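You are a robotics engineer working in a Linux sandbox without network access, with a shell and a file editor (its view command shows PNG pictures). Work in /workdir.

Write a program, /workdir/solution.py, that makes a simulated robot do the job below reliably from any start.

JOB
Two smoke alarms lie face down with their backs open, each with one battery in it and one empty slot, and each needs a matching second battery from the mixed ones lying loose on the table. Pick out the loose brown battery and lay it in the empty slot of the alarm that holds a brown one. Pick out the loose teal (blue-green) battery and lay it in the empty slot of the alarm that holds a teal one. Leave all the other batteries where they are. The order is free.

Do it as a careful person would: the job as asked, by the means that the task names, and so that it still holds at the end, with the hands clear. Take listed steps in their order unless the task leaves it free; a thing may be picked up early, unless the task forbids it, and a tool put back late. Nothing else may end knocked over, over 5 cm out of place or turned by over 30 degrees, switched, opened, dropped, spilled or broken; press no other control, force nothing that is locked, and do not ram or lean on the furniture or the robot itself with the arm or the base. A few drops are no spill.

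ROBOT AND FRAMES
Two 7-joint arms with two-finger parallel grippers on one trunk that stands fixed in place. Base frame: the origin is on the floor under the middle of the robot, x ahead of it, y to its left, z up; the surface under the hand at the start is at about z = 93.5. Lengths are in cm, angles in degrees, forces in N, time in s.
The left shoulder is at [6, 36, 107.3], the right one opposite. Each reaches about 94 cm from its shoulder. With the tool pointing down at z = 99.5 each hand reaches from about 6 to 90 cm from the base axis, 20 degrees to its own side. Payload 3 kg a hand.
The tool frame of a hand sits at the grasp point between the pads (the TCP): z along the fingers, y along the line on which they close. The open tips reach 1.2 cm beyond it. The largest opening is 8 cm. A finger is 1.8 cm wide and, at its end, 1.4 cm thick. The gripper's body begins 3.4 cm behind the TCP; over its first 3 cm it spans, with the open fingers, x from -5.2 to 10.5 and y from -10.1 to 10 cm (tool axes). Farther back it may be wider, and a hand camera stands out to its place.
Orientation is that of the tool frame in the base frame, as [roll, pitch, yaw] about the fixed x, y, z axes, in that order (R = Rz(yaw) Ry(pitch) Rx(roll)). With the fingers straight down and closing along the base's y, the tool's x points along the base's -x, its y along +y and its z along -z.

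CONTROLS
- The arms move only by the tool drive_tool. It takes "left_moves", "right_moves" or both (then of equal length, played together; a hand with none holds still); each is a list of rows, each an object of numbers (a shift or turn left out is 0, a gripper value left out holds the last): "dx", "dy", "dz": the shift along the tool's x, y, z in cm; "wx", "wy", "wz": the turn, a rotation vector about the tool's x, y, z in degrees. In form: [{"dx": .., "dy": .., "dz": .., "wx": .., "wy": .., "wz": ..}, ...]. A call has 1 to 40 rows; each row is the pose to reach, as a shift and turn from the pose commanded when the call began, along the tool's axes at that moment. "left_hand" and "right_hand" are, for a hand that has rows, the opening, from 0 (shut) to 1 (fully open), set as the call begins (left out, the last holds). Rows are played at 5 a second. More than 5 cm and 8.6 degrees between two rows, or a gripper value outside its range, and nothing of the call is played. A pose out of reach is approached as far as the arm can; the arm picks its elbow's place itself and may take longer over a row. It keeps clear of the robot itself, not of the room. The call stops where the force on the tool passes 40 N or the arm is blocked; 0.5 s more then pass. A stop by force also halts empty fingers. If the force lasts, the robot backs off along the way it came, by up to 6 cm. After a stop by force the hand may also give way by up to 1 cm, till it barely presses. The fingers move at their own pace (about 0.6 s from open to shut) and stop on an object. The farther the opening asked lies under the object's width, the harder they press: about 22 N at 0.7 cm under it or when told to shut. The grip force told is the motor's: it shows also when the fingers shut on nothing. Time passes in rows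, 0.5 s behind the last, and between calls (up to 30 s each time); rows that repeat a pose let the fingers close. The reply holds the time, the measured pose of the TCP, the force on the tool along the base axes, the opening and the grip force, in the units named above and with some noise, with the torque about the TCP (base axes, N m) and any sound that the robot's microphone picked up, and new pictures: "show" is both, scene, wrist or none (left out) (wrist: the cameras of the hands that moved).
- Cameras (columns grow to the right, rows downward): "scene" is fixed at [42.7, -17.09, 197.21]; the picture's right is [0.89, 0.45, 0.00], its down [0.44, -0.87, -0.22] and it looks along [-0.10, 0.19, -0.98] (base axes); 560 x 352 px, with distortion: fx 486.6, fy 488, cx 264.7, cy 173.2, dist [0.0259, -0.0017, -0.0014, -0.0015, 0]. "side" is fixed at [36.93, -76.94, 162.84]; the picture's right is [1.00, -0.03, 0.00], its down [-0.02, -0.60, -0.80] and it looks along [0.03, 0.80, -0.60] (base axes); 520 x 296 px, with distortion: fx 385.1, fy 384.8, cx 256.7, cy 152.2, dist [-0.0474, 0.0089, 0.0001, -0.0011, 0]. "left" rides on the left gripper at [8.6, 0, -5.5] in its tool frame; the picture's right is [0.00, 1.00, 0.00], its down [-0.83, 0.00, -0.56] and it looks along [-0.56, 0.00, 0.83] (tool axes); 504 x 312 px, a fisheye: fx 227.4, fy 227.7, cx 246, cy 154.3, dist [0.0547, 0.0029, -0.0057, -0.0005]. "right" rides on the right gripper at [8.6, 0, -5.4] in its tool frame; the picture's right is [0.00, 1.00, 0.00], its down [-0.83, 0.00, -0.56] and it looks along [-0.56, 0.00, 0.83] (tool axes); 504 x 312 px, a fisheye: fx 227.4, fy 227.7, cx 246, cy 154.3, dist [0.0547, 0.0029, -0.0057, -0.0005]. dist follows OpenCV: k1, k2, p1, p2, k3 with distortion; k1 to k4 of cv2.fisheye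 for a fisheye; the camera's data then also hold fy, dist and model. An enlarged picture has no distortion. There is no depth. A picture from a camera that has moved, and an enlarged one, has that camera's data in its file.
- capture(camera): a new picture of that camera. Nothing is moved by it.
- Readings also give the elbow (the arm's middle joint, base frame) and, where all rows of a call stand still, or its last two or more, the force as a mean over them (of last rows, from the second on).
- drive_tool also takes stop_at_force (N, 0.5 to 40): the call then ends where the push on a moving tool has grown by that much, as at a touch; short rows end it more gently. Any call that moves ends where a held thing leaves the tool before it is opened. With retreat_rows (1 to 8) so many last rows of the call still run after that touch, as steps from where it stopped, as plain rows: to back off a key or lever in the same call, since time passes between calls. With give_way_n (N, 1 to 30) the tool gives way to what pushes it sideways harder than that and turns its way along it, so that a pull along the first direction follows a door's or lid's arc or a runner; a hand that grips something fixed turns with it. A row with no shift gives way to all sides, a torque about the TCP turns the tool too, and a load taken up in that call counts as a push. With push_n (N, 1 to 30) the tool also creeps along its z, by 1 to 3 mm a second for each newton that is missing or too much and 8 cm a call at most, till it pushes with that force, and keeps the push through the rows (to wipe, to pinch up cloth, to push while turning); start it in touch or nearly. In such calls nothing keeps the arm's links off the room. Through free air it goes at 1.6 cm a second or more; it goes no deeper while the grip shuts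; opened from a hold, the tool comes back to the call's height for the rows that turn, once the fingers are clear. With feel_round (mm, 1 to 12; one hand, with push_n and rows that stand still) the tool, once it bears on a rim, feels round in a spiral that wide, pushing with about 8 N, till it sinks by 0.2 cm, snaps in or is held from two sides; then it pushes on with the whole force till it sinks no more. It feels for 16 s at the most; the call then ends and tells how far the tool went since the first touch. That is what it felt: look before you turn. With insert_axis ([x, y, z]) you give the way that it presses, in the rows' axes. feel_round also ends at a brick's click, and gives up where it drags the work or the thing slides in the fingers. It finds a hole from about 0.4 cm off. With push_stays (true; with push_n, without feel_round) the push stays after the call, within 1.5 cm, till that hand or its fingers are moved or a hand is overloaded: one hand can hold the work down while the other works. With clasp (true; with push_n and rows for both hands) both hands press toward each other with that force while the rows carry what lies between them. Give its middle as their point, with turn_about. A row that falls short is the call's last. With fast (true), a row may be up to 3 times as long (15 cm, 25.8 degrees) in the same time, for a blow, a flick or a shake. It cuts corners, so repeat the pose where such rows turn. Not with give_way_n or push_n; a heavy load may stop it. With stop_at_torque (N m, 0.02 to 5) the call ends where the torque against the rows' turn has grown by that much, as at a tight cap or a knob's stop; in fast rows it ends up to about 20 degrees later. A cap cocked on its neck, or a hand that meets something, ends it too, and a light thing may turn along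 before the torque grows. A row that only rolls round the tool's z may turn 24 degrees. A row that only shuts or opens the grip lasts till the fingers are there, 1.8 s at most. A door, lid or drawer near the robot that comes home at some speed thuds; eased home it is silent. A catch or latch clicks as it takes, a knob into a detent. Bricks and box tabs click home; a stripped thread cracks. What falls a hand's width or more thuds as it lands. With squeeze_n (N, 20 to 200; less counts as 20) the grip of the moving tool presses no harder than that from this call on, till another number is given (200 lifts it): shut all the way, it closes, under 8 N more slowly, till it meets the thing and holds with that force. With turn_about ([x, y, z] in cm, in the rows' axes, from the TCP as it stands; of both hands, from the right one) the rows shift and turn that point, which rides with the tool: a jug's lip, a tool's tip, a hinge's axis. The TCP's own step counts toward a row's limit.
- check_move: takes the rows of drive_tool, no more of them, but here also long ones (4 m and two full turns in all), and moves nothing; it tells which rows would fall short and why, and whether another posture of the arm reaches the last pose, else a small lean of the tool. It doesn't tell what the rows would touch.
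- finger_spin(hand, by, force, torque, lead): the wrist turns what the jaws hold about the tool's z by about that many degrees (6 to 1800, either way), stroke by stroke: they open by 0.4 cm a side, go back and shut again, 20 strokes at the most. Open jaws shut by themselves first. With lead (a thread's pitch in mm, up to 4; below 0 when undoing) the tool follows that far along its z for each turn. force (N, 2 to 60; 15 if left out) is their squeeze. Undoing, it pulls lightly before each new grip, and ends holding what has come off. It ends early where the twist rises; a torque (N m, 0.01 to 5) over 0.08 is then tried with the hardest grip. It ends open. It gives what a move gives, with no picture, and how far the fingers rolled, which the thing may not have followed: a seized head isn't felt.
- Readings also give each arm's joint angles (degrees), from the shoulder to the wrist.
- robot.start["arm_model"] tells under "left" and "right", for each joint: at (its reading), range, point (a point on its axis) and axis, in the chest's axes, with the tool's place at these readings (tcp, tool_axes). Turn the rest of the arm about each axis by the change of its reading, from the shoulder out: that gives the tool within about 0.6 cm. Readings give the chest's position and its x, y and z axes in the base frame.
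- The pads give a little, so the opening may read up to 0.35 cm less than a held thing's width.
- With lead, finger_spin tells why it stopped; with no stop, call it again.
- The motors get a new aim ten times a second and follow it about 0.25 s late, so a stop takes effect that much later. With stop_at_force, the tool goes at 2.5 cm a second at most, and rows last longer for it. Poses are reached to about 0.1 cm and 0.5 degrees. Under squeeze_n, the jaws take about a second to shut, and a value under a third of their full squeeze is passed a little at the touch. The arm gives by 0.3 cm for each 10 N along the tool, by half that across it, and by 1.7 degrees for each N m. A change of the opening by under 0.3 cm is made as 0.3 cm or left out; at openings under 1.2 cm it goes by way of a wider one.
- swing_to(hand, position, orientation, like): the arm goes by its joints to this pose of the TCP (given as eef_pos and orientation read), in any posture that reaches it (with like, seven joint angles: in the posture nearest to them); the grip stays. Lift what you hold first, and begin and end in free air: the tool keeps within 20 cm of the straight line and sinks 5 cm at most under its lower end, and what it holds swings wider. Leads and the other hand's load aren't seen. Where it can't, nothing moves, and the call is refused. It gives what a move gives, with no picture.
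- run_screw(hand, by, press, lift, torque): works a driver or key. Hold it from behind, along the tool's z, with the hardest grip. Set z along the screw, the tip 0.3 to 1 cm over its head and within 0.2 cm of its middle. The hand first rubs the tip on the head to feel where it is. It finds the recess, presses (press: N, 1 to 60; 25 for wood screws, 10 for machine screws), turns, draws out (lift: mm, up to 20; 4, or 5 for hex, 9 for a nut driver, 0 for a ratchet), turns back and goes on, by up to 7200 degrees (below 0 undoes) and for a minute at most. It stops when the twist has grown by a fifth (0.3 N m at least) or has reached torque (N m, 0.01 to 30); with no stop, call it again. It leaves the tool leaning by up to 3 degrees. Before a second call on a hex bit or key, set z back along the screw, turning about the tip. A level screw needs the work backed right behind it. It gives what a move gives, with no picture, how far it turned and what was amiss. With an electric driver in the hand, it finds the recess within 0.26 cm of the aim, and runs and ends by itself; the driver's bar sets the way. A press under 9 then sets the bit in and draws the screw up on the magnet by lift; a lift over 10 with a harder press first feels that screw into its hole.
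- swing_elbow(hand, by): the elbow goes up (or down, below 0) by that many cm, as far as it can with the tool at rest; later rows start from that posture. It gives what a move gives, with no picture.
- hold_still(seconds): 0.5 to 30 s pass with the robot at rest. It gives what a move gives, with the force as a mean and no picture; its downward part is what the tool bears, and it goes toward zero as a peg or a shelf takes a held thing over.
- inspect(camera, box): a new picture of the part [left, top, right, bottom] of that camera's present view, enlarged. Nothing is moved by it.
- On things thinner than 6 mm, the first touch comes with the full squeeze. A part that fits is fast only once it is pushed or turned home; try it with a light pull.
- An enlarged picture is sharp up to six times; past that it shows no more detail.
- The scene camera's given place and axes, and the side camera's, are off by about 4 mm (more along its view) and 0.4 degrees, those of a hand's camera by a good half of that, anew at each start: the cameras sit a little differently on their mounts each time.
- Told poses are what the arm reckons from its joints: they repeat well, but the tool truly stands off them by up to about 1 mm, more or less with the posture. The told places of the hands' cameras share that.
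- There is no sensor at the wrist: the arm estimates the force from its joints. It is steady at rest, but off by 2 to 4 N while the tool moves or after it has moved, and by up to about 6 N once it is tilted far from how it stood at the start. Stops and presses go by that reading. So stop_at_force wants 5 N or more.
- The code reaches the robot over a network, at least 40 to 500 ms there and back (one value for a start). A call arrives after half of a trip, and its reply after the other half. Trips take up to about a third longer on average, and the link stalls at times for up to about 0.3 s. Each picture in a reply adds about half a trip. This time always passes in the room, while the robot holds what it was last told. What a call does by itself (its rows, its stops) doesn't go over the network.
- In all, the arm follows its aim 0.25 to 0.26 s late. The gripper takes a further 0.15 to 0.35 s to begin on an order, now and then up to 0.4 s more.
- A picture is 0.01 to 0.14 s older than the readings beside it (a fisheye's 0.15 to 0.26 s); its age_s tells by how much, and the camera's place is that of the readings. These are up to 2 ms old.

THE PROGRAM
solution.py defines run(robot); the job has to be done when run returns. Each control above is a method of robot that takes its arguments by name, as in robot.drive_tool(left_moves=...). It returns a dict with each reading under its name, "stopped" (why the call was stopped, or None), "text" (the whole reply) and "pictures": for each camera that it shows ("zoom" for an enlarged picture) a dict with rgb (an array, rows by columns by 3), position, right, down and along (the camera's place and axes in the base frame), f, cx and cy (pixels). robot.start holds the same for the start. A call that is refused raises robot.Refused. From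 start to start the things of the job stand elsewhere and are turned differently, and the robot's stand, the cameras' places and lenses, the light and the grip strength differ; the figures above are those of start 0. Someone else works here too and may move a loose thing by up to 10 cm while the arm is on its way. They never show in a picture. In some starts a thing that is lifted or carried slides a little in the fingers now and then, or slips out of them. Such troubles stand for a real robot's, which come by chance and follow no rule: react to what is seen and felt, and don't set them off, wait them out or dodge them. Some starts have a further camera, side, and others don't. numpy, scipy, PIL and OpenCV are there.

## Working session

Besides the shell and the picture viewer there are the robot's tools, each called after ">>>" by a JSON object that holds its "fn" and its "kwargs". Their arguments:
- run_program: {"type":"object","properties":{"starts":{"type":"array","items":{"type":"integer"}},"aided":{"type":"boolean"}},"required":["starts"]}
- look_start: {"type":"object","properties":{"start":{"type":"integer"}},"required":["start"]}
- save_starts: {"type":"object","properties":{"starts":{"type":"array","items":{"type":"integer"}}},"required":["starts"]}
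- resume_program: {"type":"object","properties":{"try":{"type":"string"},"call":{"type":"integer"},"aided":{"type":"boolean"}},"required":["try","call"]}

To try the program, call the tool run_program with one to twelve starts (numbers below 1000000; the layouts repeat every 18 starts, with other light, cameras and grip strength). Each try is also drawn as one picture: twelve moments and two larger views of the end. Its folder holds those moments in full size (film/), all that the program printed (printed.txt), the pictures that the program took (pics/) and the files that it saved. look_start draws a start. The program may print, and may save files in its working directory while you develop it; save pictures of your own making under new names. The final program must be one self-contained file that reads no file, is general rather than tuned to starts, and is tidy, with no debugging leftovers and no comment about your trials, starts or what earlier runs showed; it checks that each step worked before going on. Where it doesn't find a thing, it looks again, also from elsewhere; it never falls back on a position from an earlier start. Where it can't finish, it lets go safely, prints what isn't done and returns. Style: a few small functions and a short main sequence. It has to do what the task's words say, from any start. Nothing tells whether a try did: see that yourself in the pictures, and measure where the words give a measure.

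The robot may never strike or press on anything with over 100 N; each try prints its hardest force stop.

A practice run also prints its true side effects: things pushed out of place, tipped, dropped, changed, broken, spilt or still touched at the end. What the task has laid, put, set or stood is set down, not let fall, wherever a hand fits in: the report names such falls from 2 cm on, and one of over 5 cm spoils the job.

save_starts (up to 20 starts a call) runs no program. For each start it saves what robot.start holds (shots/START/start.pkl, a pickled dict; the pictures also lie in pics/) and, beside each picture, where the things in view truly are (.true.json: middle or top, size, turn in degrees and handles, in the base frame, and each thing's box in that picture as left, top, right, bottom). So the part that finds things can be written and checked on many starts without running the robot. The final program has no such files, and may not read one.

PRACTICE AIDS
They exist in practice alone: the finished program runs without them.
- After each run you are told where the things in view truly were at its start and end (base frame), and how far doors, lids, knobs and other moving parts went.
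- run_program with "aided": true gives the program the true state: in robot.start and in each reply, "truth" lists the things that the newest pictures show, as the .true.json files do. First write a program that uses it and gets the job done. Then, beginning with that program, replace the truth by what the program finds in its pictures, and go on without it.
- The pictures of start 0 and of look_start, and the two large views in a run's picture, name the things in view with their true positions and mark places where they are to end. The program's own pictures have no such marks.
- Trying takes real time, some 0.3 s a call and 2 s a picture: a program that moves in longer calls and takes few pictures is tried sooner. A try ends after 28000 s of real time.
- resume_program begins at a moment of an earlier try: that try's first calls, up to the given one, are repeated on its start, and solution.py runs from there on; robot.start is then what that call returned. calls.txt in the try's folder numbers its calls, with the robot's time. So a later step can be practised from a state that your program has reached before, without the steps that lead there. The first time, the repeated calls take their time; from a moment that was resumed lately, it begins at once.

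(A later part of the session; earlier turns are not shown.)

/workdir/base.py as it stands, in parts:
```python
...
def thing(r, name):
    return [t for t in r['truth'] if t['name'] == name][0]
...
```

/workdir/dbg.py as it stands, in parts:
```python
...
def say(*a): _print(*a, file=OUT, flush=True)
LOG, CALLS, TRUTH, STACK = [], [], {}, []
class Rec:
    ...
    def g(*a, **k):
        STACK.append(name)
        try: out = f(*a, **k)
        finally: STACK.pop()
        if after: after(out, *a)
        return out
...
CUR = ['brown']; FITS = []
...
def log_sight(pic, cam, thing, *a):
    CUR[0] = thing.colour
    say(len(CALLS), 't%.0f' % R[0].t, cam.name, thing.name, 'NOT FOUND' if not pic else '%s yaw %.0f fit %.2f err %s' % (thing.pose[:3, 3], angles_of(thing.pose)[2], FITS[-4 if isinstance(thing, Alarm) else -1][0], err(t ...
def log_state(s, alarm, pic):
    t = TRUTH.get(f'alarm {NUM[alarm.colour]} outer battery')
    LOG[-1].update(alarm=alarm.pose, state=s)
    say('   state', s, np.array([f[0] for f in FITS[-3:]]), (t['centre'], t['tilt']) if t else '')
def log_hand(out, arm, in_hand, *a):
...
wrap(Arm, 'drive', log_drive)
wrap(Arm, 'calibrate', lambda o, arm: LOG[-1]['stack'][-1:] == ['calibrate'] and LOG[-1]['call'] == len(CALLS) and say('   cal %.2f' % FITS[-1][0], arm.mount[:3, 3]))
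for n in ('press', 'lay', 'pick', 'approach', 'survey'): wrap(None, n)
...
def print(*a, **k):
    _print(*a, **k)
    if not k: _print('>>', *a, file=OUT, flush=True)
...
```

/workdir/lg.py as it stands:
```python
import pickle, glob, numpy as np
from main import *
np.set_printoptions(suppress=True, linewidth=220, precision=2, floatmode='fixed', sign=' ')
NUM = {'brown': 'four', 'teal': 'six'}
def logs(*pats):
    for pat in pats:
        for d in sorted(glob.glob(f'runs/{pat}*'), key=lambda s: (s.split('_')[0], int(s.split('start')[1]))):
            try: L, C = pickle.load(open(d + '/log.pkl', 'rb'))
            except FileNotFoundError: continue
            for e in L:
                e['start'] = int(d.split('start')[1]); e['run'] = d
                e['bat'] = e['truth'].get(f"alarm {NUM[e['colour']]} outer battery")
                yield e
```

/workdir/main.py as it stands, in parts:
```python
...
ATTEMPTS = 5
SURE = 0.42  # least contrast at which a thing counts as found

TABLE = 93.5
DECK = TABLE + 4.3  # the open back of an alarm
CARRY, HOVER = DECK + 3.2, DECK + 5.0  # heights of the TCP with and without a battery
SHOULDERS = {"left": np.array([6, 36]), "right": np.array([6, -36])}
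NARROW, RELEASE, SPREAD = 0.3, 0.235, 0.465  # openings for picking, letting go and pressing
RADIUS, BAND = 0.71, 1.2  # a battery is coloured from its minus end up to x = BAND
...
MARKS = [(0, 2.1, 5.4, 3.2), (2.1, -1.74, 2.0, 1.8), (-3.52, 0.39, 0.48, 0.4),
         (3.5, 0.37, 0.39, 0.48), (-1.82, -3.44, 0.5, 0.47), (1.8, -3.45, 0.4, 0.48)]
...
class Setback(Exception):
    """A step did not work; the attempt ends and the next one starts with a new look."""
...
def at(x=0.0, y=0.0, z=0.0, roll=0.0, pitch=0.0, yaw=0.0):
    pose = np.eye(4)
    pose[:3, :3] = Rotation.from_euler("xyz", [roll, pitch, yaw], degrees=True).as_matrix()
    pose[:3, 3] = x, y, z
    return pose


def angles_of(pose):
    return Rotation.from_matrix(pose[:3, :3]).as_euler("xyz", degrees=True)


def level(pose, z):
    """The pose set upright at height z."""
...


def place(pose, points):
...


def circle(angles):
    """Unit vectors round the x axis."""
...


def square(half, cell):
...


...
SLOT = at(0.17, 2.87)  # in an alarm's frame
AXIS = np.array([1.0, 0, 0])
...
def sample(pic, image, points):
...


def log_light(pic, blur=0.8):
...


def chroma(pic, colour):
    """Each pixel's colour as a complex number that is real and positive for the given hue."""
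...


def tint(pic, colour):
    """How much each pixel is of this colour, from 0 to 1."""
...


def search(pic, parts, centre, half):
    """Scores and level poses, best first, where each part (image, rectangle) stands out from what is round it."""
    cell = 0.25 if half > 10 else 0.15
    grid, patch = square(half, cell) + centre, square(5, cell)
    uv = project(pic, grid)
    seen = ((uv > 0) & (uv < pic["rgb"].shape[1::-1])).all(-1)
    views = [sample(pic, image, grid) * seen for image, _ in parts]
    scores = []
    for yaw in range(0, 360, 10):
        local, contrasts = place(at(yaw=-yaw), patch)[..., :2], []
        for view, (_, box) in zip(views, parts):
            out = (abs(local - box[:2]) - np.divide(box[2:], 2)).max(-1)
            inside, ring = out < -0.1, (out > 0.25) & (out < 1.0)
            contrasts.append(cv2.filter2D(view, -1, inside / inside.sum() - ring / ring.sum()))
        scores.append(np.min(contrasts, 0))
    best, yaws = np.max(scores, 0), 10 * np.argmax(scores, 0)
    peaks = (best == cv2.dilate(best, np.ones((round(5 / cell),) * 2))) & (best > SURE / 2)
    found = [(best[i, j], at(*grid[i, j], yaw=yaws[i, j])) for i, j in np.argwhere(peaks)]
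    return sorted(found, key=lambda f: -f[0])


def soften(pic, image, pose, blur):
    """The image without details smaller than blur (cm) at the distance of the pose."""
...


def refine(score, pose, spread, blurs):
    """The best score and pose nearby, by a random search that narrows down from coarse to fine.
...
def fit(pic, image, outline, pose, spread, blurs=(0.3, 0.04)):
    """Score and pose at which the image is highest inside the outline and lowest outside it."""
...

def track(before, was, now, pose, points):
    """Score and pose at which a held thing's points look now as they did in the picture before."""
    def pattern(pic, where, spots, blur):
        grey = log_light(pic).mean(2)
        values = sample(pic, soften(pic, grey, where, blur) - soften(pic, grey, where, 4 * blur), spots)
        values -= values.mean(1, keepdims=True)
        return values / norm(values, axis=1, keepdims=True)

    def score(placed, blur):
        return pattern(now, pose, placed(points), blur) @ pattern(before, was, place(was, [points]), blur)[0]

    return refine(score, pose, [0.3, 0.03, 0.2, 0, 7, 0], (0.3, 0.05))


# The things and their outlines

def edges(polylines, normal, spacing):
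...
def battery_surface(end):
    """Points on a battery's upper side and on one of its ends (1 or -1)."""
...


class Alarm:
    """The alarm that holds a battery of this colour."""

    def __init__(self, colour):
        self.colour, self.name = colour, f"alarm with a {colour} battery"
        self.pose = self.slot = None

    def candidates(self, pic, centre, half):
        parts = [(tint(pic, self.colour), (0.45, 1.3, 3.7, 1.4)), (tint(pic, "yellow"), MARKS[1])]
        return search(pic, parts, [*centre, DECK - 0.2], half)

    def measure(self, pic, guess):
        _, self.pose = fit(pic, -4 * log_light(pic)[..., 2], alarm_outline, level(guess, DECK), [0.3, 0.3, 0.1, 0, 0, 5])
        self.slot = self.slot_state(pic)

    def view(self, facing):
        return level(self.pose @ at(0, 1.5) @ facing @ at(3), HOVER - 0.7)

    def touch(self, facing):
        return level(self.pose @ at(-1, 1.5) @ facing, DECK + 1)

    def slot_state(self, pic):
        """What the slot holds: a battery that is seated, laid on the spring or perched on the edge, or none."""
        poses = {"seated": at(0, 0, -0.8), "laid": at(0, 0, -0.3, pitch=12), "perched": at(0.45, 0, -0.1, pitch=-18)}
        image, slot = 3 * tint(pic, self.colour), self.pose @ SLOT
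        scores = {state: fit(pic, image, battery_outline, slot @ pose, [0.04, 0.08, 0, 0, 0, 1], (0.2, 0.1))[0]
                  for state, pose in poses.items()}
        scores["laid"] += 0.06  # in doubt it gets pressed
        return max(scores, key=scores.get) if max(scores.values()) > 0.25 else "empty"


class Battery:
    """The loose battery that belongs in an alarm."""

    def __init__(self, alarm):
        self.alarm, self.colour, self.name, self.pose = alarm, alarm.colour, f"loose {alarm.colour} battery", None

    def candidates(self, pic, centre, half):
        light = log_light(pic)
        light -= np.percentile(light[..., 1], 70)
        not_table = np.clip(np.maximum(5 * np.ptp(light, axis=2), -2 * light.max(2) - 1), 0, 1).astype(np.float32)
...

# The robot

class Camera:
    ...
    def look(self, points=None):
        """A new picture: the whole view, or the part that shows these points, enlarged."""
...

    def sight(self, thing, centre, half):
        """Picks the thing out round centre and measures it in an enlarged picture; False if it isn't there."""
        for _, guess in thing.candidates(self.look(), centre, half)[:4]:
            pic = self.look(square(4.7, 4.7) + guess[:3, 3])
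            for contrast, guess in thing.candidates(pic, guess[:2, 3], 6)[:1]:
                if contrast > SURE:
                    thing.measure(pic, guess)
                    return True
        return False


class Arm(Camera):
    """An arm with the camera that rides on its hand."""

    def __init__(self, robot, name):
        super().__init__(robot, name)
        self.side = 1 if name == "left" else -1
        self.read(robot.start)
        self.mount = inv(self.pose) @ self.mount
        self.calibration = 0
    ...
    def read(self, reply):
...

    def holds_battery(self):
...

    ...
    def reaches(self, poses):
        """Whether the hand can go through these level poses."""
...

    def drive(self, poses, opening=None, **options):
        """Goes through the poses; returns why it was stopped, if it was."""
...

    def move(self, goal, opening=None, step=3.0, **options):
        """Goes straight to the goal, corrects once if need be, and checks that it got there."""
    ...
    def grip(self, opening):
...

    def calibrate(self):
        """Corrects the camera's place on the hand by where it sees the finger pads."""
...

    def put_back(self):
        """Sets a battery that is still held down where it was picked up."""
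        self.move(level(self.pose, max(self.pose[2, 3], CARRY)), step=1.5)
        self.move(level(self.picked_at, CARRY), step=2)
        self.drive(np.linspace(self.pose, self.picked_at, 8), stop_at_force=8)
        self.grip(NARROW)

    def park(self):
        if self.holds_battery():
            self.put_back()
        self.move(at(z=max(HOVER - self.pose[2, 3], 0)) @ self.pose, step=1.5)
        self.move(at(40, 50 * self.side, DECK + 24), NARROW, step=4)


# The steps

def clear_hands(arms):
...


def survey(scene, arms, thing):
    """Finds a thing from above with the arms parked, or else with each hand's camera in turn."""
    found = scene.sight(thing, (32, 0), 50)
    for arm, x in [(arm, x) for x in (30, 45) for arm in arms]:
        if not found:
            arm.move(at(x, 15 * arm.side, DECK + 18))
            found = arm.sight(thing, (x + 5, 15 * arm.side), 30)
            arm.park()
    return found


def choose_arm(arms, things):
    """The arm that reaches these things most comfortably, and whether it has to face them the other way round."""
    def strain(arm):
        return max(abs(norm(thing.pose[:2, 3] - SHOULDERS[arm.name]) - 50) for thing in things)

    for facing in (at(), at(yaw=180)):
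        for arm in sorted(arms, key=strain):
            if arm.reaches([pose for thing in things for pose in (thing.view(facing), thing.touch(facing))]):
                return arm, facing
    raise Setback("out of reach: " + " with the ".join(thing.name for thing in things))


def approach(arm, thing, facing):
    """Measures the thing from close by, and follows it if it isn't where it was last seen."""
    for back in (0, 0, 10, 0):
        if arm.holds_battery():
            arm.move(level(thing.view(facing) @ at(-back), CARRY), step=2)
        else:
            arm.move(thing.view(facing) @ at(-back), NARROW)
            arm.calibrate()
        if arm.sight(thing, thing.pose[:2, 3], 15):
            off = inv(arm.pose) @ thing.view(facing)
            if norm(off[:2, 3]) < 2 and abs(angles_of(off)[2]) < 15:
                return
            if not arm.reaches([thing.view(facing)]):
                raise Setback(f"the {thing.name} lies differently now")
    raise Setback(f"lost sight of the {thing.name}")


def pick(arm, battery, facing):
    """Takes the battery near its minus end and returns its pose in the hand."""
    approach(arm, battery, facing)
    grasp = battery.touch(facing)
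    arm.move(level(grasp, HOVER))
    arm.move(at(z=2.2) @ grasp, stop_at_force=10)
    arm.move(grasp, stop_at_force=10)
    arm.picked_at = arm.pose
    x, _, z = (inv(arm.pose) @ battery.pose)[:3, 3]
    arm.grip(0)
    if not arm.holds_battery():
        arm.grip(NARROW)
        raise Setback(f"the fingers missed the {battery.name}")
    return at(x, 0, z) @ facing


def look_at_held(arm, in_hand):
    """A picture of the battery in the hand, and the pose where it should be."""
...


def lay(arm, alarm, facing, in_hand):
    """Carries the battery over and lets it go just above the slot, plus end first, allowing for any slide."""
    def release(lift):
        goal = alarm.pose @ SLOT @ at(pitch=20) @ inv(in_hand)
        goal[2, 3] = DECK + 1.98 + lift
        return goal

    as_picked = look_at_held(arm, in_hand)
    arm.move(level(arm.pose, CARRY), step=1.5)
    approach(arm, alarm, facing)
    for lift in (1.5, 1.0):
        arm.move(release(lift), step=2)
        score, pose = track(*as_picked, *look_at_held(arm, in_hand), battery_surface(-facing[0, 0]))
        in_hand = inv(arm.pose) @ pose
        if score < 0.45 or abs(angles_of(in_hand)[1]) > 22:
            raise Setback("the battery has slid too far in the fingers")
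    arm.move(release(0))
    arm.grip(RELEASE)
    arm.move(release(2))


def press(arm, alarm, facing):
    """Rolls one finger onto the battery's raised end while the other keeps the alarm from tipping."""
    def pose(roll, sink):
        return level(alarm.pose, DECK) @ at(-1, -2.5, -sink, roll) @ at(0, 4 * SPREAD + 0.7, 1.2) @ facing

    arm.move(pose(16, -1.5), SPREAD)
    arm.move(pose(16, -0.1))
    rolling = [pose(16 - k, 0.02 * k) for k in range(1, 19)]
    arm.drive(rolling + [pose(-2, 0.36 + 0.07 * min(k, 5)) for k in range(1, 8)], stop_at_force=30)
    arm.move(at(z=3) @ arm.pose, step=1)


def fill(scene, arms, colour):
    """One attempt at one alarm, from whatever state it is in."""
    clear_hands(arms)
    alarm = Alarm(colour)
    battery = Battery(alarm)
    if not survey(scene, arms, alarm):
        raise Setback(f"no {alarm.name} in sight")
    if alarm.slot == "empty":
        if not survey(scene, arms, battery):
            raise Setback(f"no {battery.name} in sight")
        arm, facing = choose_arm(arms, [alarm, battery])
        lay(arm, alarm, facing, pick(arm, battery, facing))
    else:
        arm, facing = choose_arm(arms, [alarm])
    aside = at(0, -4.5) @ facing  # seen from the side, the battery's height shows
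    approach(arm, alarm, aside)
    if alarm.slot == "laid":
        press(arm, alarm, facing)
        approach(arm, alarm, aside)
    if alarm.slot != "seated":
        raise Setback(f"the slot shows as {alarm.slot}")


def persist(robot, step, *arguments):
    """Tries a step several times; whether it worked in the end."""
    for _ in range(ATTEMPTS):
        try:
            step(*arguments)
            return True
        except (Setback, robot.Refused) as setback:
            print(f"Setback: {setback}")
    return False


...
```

```bash
cd /workdir && cat > t23.py <<'E'
from lg import *
from multiprocessing import Pool
cv2.setNumThreads(1)
PAIRS=[]
for e in logs('014','015'):
    if 'in_hand' in e:
        if e['hand'][2,3]<97: ref=e; n=0
        elif n==0: PAIRS.append((ref,e)); n=1
def track2(before, was, now, pose, points, colour, mode, spread, blurs):
    def feats(pic):
        L=log_light(pic); g=L.mean(2,keepdims=True)
        if mode=='grey': return g[...,0]
        if mode=='tint': return tint(pic,colour)
        if mode=='both': return np.dstack([0.5*g,tint(pic,colour)])
        if mode=='chroma': return np.dstack([0.3*g,L-g]).astype(np.float32)
    F={id(p):feats(p) for p in (before,now)}
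    def pattern(pic, where, spots, blur):
        f=F[id(pic)]
        values = sample(pic, soften(pic, f, where, blur) - soften(pic, f, where, 4 * blur), spots)
        values -= values.mean(1, keepdims=True); values=values.reshape(len(values),-1)
        return values / norm(values, axis=1, keepdims=True)
    def score(placed, blur):
        return pattern(now, pose, placed(points), blur) @ pattern(before, was, place(was, [points]), blur)[0]
    return refine(score, pose, spread, blurs)
def job(a):
    R=[]; rng=np.random.default_rng(1)
    for r,e in PAIRS:
        nom=e['hand']@e['in_hand']; b=e['bat']
        true=at(*b['centre'],pitch=b['tilt'],yaw=angles_of(nom)[2])
        real=e['start']==1206 and e['colour']=='brown'
        S=at(-0.9)@at(rng.uniform(-.4,.4),0,-rng.uniform(0,.4),pitch=rng.uniform(-5,22))@at(0.9)
        sc,p=track2(r['pic'],r['hand']@r['in_hand'],e['pic'],nom@(at() if real else inv(S)),battery_surface(-1),e['colour'],*a)
        d=at(pitch=20)@inv(p)@true; row=[sc,d[0,3],d[2,3],angles_of(d)[1]-20]
        if real: X=np.array(row)
        else: R.append(row)
    r=np.array(R); return '%s min %.2f med %s std %s max %s real %s'%(a,r[:,0].min(),np.median(r,0),r.std(0)[1:],abs(r).max(0)[1:],X)
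if __name__=='__main__':
    with Pool(2) as P:
        for s in P.map(job,[(m,sp,(0.3,0.05)) for m in('grey','tint','both','chroma') for sp in ([0.3,0.03,0.3,0,9,0],)]): print(s)
E
time python t23.py
```

```text
('grey', [0.3, 0.03, 0.3, 0, 9, 0], (0.3, 0.05)) min 0.68 med [ 0.81 -0.04  0.00 -0.00] std [ 0.08  0.08  0.47] max [ 0.27  0.27  1.42] real [ 0.28  0.28 -0.08  0.31]
('tint', [0.3, 0.03, 0.3, 0, 9, 0], (0.3, 0.05)) min 0.49 med [ 0.69 -0.06  0.03  0.37] std [ 0.10  0.12  1.25] max [ 0.33  0.39  7.09] real [ 0.50  0.26  0.40 -9.24]
('both', [0.3, 0.03, 0.3, 0, 9, 0], (0.3, 0.05)) min 0.56 med [ 0.74 -0.06  0.02  0.18] std [ 0.09  0.09  0.41] max [ 0.25  0.31  1.57] real [ 0.41  0.01  0.12 -0.22]
('chroma', [0.3, 0.03, 0.3, 0, 9, 0], (0.3, 0.05)) min 0.67 med [ 0.80 -0.03  0.02  0.12] std [ 0.08  0.08  0.36] max [ 0.21  0.21  1.28] real [ 0.44  0.13  0.05 -0.16]
real	2m15.904s
user	4m5.725s
sys	0m6.940s
```

```bash
cd /workdir && python - <<'E'
s=open('main.py').read()
def rep(a,b):
    global s
    assert s.count(a)==1,(s.count(a),a)
    s=s.replace(a,b)
def between(a,b,new):
    global s
    i=s.index(a); j=s.index(b,i) if b else len(s); s=s[:i]+new+s[j:]
rep('''SURE = 0.42  # least contrast at which a thing counts as found
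''','')
rep("(best > SURE / 2)","(best > 0.2)")
rep('''CARRY, HOVER = DECK + 3.2, DECK + 5.0  # heights of the TCP with and without a battery''','''HOVER = DECK + 4.3  # height of the TCP while it travels and looks''')
between('def track(','# The things and their','''def track(before, was, now, pose, points):
    """Score and pose at which a held thing's points look now as they did in the picture before."""
    def pattern(pic, where, spots, blur):
        light = log_light(pic)
        light -= 0.8 * light.mean(2, keepdims=True)
        values = sample(pic, soften(pic, light, where, blur) - soften(pic, light, where, 4 * blur), spots)
        values = (values - values.mean(1, keepdims=True)).reshape(len(spots), -1)
        return values / norm(values, axis=1, keepdims=True)

    def score(placed, blur):
        return pattern(now, pose, placed(points), blur) @ pattern(before, was, place(was, [points]), blur)[0]

    return refine(score, pose, [0.3, 0.03, 0.3, 0, 9, 0], (0.3, 0.05))


''')
between('class Alarm:','# The robot','''class Alarm:
    """The alarm that holds a battery of this colour."""
    least_contrast = 0.28

    def __init__(self, colour):
        self.colour, self.name, self.pose = colour, f"alarm with a {colour} battery", None

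    def candidates(self, pic, centre, half):
        parts = [(tint(pic, self.colour), (0.45, 1.3, 3.7, 1.4)), (tint(pic, "yellow"), MARKS[1])]
        return search(pic, parts, [*centre, DECK - 0.2], half)

    def measure(self, pic, guess):
        return fit(pic, -4 * log_light(pic)[..., 2], alarm_outline, level(guess, DECK), [0.3, 0.3, 0.1, 0, 0, 5])

    def view(self, facing):
        return level(self.pose @ at(0, 1.5) @ facing @ at(3), HOVER)

    def touch(self, facing):
        return level(self.pose @ at(-1, 1.5) @ facing, DECK + 1)

    def slot_state(self, pic):
        """Whether the slot is empty or its battery is seated or still raised at one end or both."""
        ways = [at(0, 0, -0.8), at(0, 0, -0.3, pitch=12), at(0, 0, -0.1, pitch=4), at(0.45, 0, -0.1, pitch=-18)]
        image, slot = 3 * tint(pic, self.colour), self.pose @ SLOT
        seated, *raised = (fit(pic, image, battery_outline, slot @ way, [0.04, 0.08, 0, 0, 0, 1], (0.2, 0.1))[0]
                           for way in ways)
        return "empty" if max(seated, *raised) < 0.25 else "seated" if seated > max(raised) else "raised"


class Battery:
    """The loose battery that belongs in an alarm."""
    least_contrast = 0.42

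    def __init__(self, alarm):
        self.alarm, self.colour, self.name, self.pose = alarm, alarm.colour, f"loose {alarm.colour} battery", None

    def candidates(self, pic, centre, half):
        light = log_light(pic)
        light -= np.percentile(light[..., 1], 70)
        not_table = np.clip(np.maximum(5 * np.ptp(light, axis=2), -2 * light.max(2) - 1), 0, 1).astype(np.float32)
        parts = [(image, (0, 0, 3.7, 1.4)) for image in (tint(pic, self.colour), not_table)]
        return [(score, pose) for score, pose in search(pic, parts, [*centre, TABLE + 1], half)
                if not self.seen_in_alarm(pic["pose"][:3, 3], pose[:3, 3])]

    def seen_in_alarm(self, eye, point):
        crossing = point + (eye - point) * (DECK - point[2]) / (eye[2] - point[2])
        return norm(crossing - self.alarm.pose[:3, 3]) < 5

    def measure(self, pic, guess):
        """The plus end is the one where a paler band of the same hue goes on."""
        band = RADIUS * circle(np.radians(np.linspace(50, 130, 7)))[:, None] + np.outer(np.linspace(1.4, 2.3, 9), AXIS)
        hue = chroma(pic, self.colour).real.astype(np.float32)
        ways = [fit(pic, 3 * tint(pic, self.colour), battery_outline,
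                    level(guess, TABLE + RADIUS) @ at(yaw=yaw) @ at(0.65), [0.4, 0.2, 0, 0, 0, 5]) for yaw in (0, 180)]
        return max(ways, key=lambda way: sample(pic, hue, place(way[1], band)).mean())

    def view(self, facing):
        return level(self.pose @ facing @ at(3), HOVER)

    def touch(self, facing):
        return self.pose @ at(-0.9, 0, 0.89) @ facing


''')
between('    def sight(','class Arm(','''    def sight(self, thing, centre, half):
        """Picks the thing out round centre and measures it in an enlarged picture, which it returns, or None."""
        for _, rough in thing.candidates(self.look(), centre, half)[:4]:
            pic = self.look(square(4.7, 4.7) + rough[:3, 3])
            for contrast, guess in thing.candidates(pic, rough[:2, 3], 6)[:2]:
                score, pose = thing.measure(pic, guess)
                if contrast > thing.least_contrast and score > 0.4:
                    thing.pose = pose
                    return pic
        return None


''')
between('    def put_back(','# The steps','''    def put_back(self):
        """Sets a battery that is still held down where it was picked up."""
        self.move(level(self.pose, HOVER), step=1.5)
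        self.move(level(self.picked_at, HOVER), step=2)
        self.drive(np.linspace(self.pose, self.picked_at, 8), stop_at_force=8)
        self.grip(NARROW)

    def park(self):
        if self.holds_battery():
            self.put_back()
        self.move(at(z=max(HOVER - self.pose[2, 3], 0)) @ self.pose, step=1.5)
        self.move(at(40, 50 * self.side, DECK + 24), NARROW, step=4)


''')
between('def survey(','def choose_arm','''def survey(scene, arms, thing):
    """Finds a thing from above with the arms parked, or else with each hand's camera; returns its picture."""
    if pic := scene.sight(thing, (32, 0), 50):
        return pic
    for x in (30, 45):
        for arm in arms:
            arm.move(at(x, 15 * arm.side, DECK + 18))
            pic = arm.sight(thing, (x + 5, 15 * arm.side), 30)
            arm.park()
            if pic:
                return pic
    raise Setback(f"no {thing.name} in sight")


''')
between('def approach(','def pick(','''def approach(arm, thing, facing):
    """Measures the thing from close by, following it if it isn't where it was last seen; returns its picture."""
    for back in (0, 0, 10, 0):
        if arm.holds_battery():
            arm.move(thing.view(facing) @ at(-back), step=2)
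        else:
            arm.move(thing.view(facing) @ at(-back), NARROW)
            arm.calibrate()
        if pic := arm.sight(thing, thing.pose[:2, 3], 15):
            off = inv(arm.pose) @ thing.view(facing)
            if norm(off[:2, 3]) < 2 and abs(angles_of(off)[2]) < 15:
                return pic
            if not arm.reaches([thing.view(facing)]):
                raise Setback(f"the {thing.name} lies differently now")
    raise Setback(f"lost sight of the {thing.name}")


''')
between('    as_picked = look','def press(','''    as_picked = look_at_held(arm, in_hand)
    arm.move(level(arm.pose, HOVER), step=1.5)
    if alarm.slot_state(approach(arm, alarm, facing)) != "empty":
        raise Setback("the slot is taken")
    for lift in (1.5, 0):
        score, pose = track(*as_picked, *look_at_held(arm, in_hand), battery_surface(-facing[0, 0]))
        in_hand = inv(arm.pose) @ pose
        if score < 0.25 or abs(angles_of(in_hand)[1]) > 25:
            raise Setback("the battery has slid too far in the fingers")
        arm.move(release(lift + 0.9), step=2)
    arm.move(release(0))
    arm.grip(RELEASE)
    arm.move(release(2))


''')
rep("alarm.pose @ SLOT @ at(pitch=20) @ inv(in_hand)","alarm.pose @ SLOT @ at(-0.2, pitch=20) @ inv(in_hand)")
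between('def fill(','def persist','''def examine(arm, alarm, facing):
    """The state of the slot as seen from the side, where a battery's height shows."""
    return alarm.slot_state(approach(arm, alarm, at(0, -4.5) @ facing))


def fill(scene, arms, colour):
    """One attempt at one alarm, from whatever state it is in."""
    clear_hands(arms)
    alarm = Alarm(colour)
    if alarm.slot_state(survey(scene, arms, alarm)) == "empty":
        battery = Battery(alarm)
        survey(scene, arms, battery)
        arm, facing = choose_arm(arms, [alarm, battery])
        lay(arm, alarm, facing, pick(arm, battery, facing))
    else:
        arm, facing = choose_arm(arms, [alarm])
    if (state := examine(arm, alarm, facing)) == "raised":
        press(arm, alarm, facing)
        state = examine(arm, alarm, facing)
    if state != "seated":
        raise Setback(f"the {colour} slot shows as {state}")


''')
rep('''    if alarm.slot_state(approach(arm, alarm, facing)) != "empty":
        raise Setback("the slot is taken")
''','''    approach(arm, alarm, facing)
''')
open('main.py','w').write(s)
s=open('dbg.py').read()
rep("FITS[-4 if isinstance(thing, Alarm) else -1][0]","FITS[-1][0]")
rep("FITS[-3:]","FITS[-4:]")
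open('dbg.py','w').write(s)
E
grep -n "CARRY\|SURE\|\.slot\b" main.py; cat > t24.py <<'E'
from lg import *
import main, collections
from multiprocessing import Pool
cv2.setNumThreads(1)
def job(e):
    al=Alarm(e['colour']); al.pose=e['alarm']; F=[]; f0=main.fit
    main.fit=lambda *a: (F.append(f0(*a)),F[-1])[1]
    s=al.slot_state(e['pic']); main.fit=f0
    return (e['run'][5:8],e['bat']['centre'][2] if e['bat'] else 0,s),[f[0] for f in F]
if __name__=='__main__':
    S=[e for e in logs('014','015') if e.get('state') in ('laid','seated') and e['cam']!='scene']
    G=collections.defaultdict(list)
    with Pool(2) as P:
        for k,v in P.map(job,S): G[k].append(v)
    for k,v in sorted(G.items()):
        v=np.array(v); m=v[:,0]-v[:,1:].max(1); print(k,len(v),'mean',v.mean(0),'margin',np.sort(m)[[0,min(1,len(m)-1),-1]],'least best %.2f'%v.max(1).min())
E
python t24.py
```

```text
('014', 97.0, 'seated') 11 mean [ 0.71  0.35  0.54  0.45] margin [ 0.07  0.14  0.28] least best 0.64
('014', 97.5, 'raised') 11 mean [ 0.60  0.81  0.64  0.54] margin [-0.27 -0.24 -0.17] least best 0.71
('014', 97.7, 'raised') 1 mean [ 0.82  0.74  0.85  0.64] margin [-0.03 -0.03 -0.03] least best 0.85
('015', 97.0, 'seated') 20 mean [ 0.70  0.41  0.46  0.28] margin [ 0.06  0.06  0.37] least best 0.47
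('015', 97.5, 'raised') 20 mean [ 0.61  0.85  0.73  0.35] margin [-0.31 -0.30 -0.12] least best 0.67
('015', 97.7, 'raised') 2 mean [ 0.44  0.85  0.59  0.27] margin [-0.48 -0.36 -0.36] least best 0.83
```

```bash
cd /workdir && sed -i 's/for lift in (1.5, 0):/for lift in (2.2, 0.9):/; s/arm.move(release(lift + 0.9), step=2)/arm.move(release(lift), step=2)/' main.py && cat > inj2.py <<'E'

# ---- experiment: faults, one for each battery
START = int(os.getcwd().split('start')[1])
PLAN = {0: ('tilt12', 'droplift'), 1: ('dropview', 'tilt20'), 2: ('dropmid', 'droptilt'), 3: ('droptilt', 'dropview'), 4: ('moved', 'movedalarm'), 5: ('blind', 'droplow')}[START % 6]
DONE, NMOVE = set(), [0]
def fault(): return None if CUR[0] in DONE else PLAN[CUR[0] == 'teal']
def fire(): say('   FAULT', fault()); DONE.add(CUR[0])
_look_at_held, _move, _survey, _fill, _sight = look_at_held, Arm.move, survey, fill, Camera.sight
def fill(scene, arms, colour):
    CUR[0] = colour; _fill(scene, arms, colour)
def look_at_held(arm, in_hand):
    out = _look_at_held(arm, in_hand); f = fault() or ''
    if arm.pose[2, 3] < 97:
        NMOVE[0] = 0
        if f.startswith('tilt'):
            fire(); p = arm.pose; a = float(f[4:])
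            arm.drive([p @ at(0, 0, -0.89) @ at(pitch=-a * k / 6) @ at(0, 0, 0.89) for k in (1, 2, 3, 4, 5, 6, 6)])
    return out
def move(arm, goal, *a, **k):
    if 'lay' in STACK:
        NMOVE[0] += 1; f = fault()
        if f == 'dropmid' and NMOVE[0] == 2:
            half = at(*(goal[:3, 3] - arm.pose[:3, 3]) * 0.6) @ arm.pose; _move(arm, half); fire(); arm.grip(RELEASE); arm.grip(0); raise Setback('dropped')
        _move(arm, goal, *a, **k)
        if (f, NMOVE[0]) in (('droplift', 1), ('dropview', 2), ('droptilt', 3), ('droplow', 4)):
            fire(); arm.grip(RELEASE); arm.grip(0)
    else: _move(arm, goal, *a, **k)
Arm.move = move
def survey(scene, arms, thing):
    out = _survey(scene, arms, thing); f = fault()
    if (f, type(thing)) in (('moved', Battery), ('movedalarm', Alarm)):
        fire(); rng = np.random.default_rng(START); a = rng.uniform(0, 6.28)
        keep = thing.pose; thing.pose = at(10 * np.cos(a), 10 * np.sin(a)) @ thing.pose @ at(yaw=rng.uniform(-40, 40))
    return out
def sight(cam, thing, *a):
    if cam.name == 'scene' and fault() == 'blind':
        if isinstance(thing, Battery): fire()
        return None
    return _sight(cam, thing, *a)
Camera.sight = sight
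E
cat main.py dbg.py inj2.py > solution.py; python -c "import ast;ast.parse(open('solution.py').read())"
```

```text
(no output)
```

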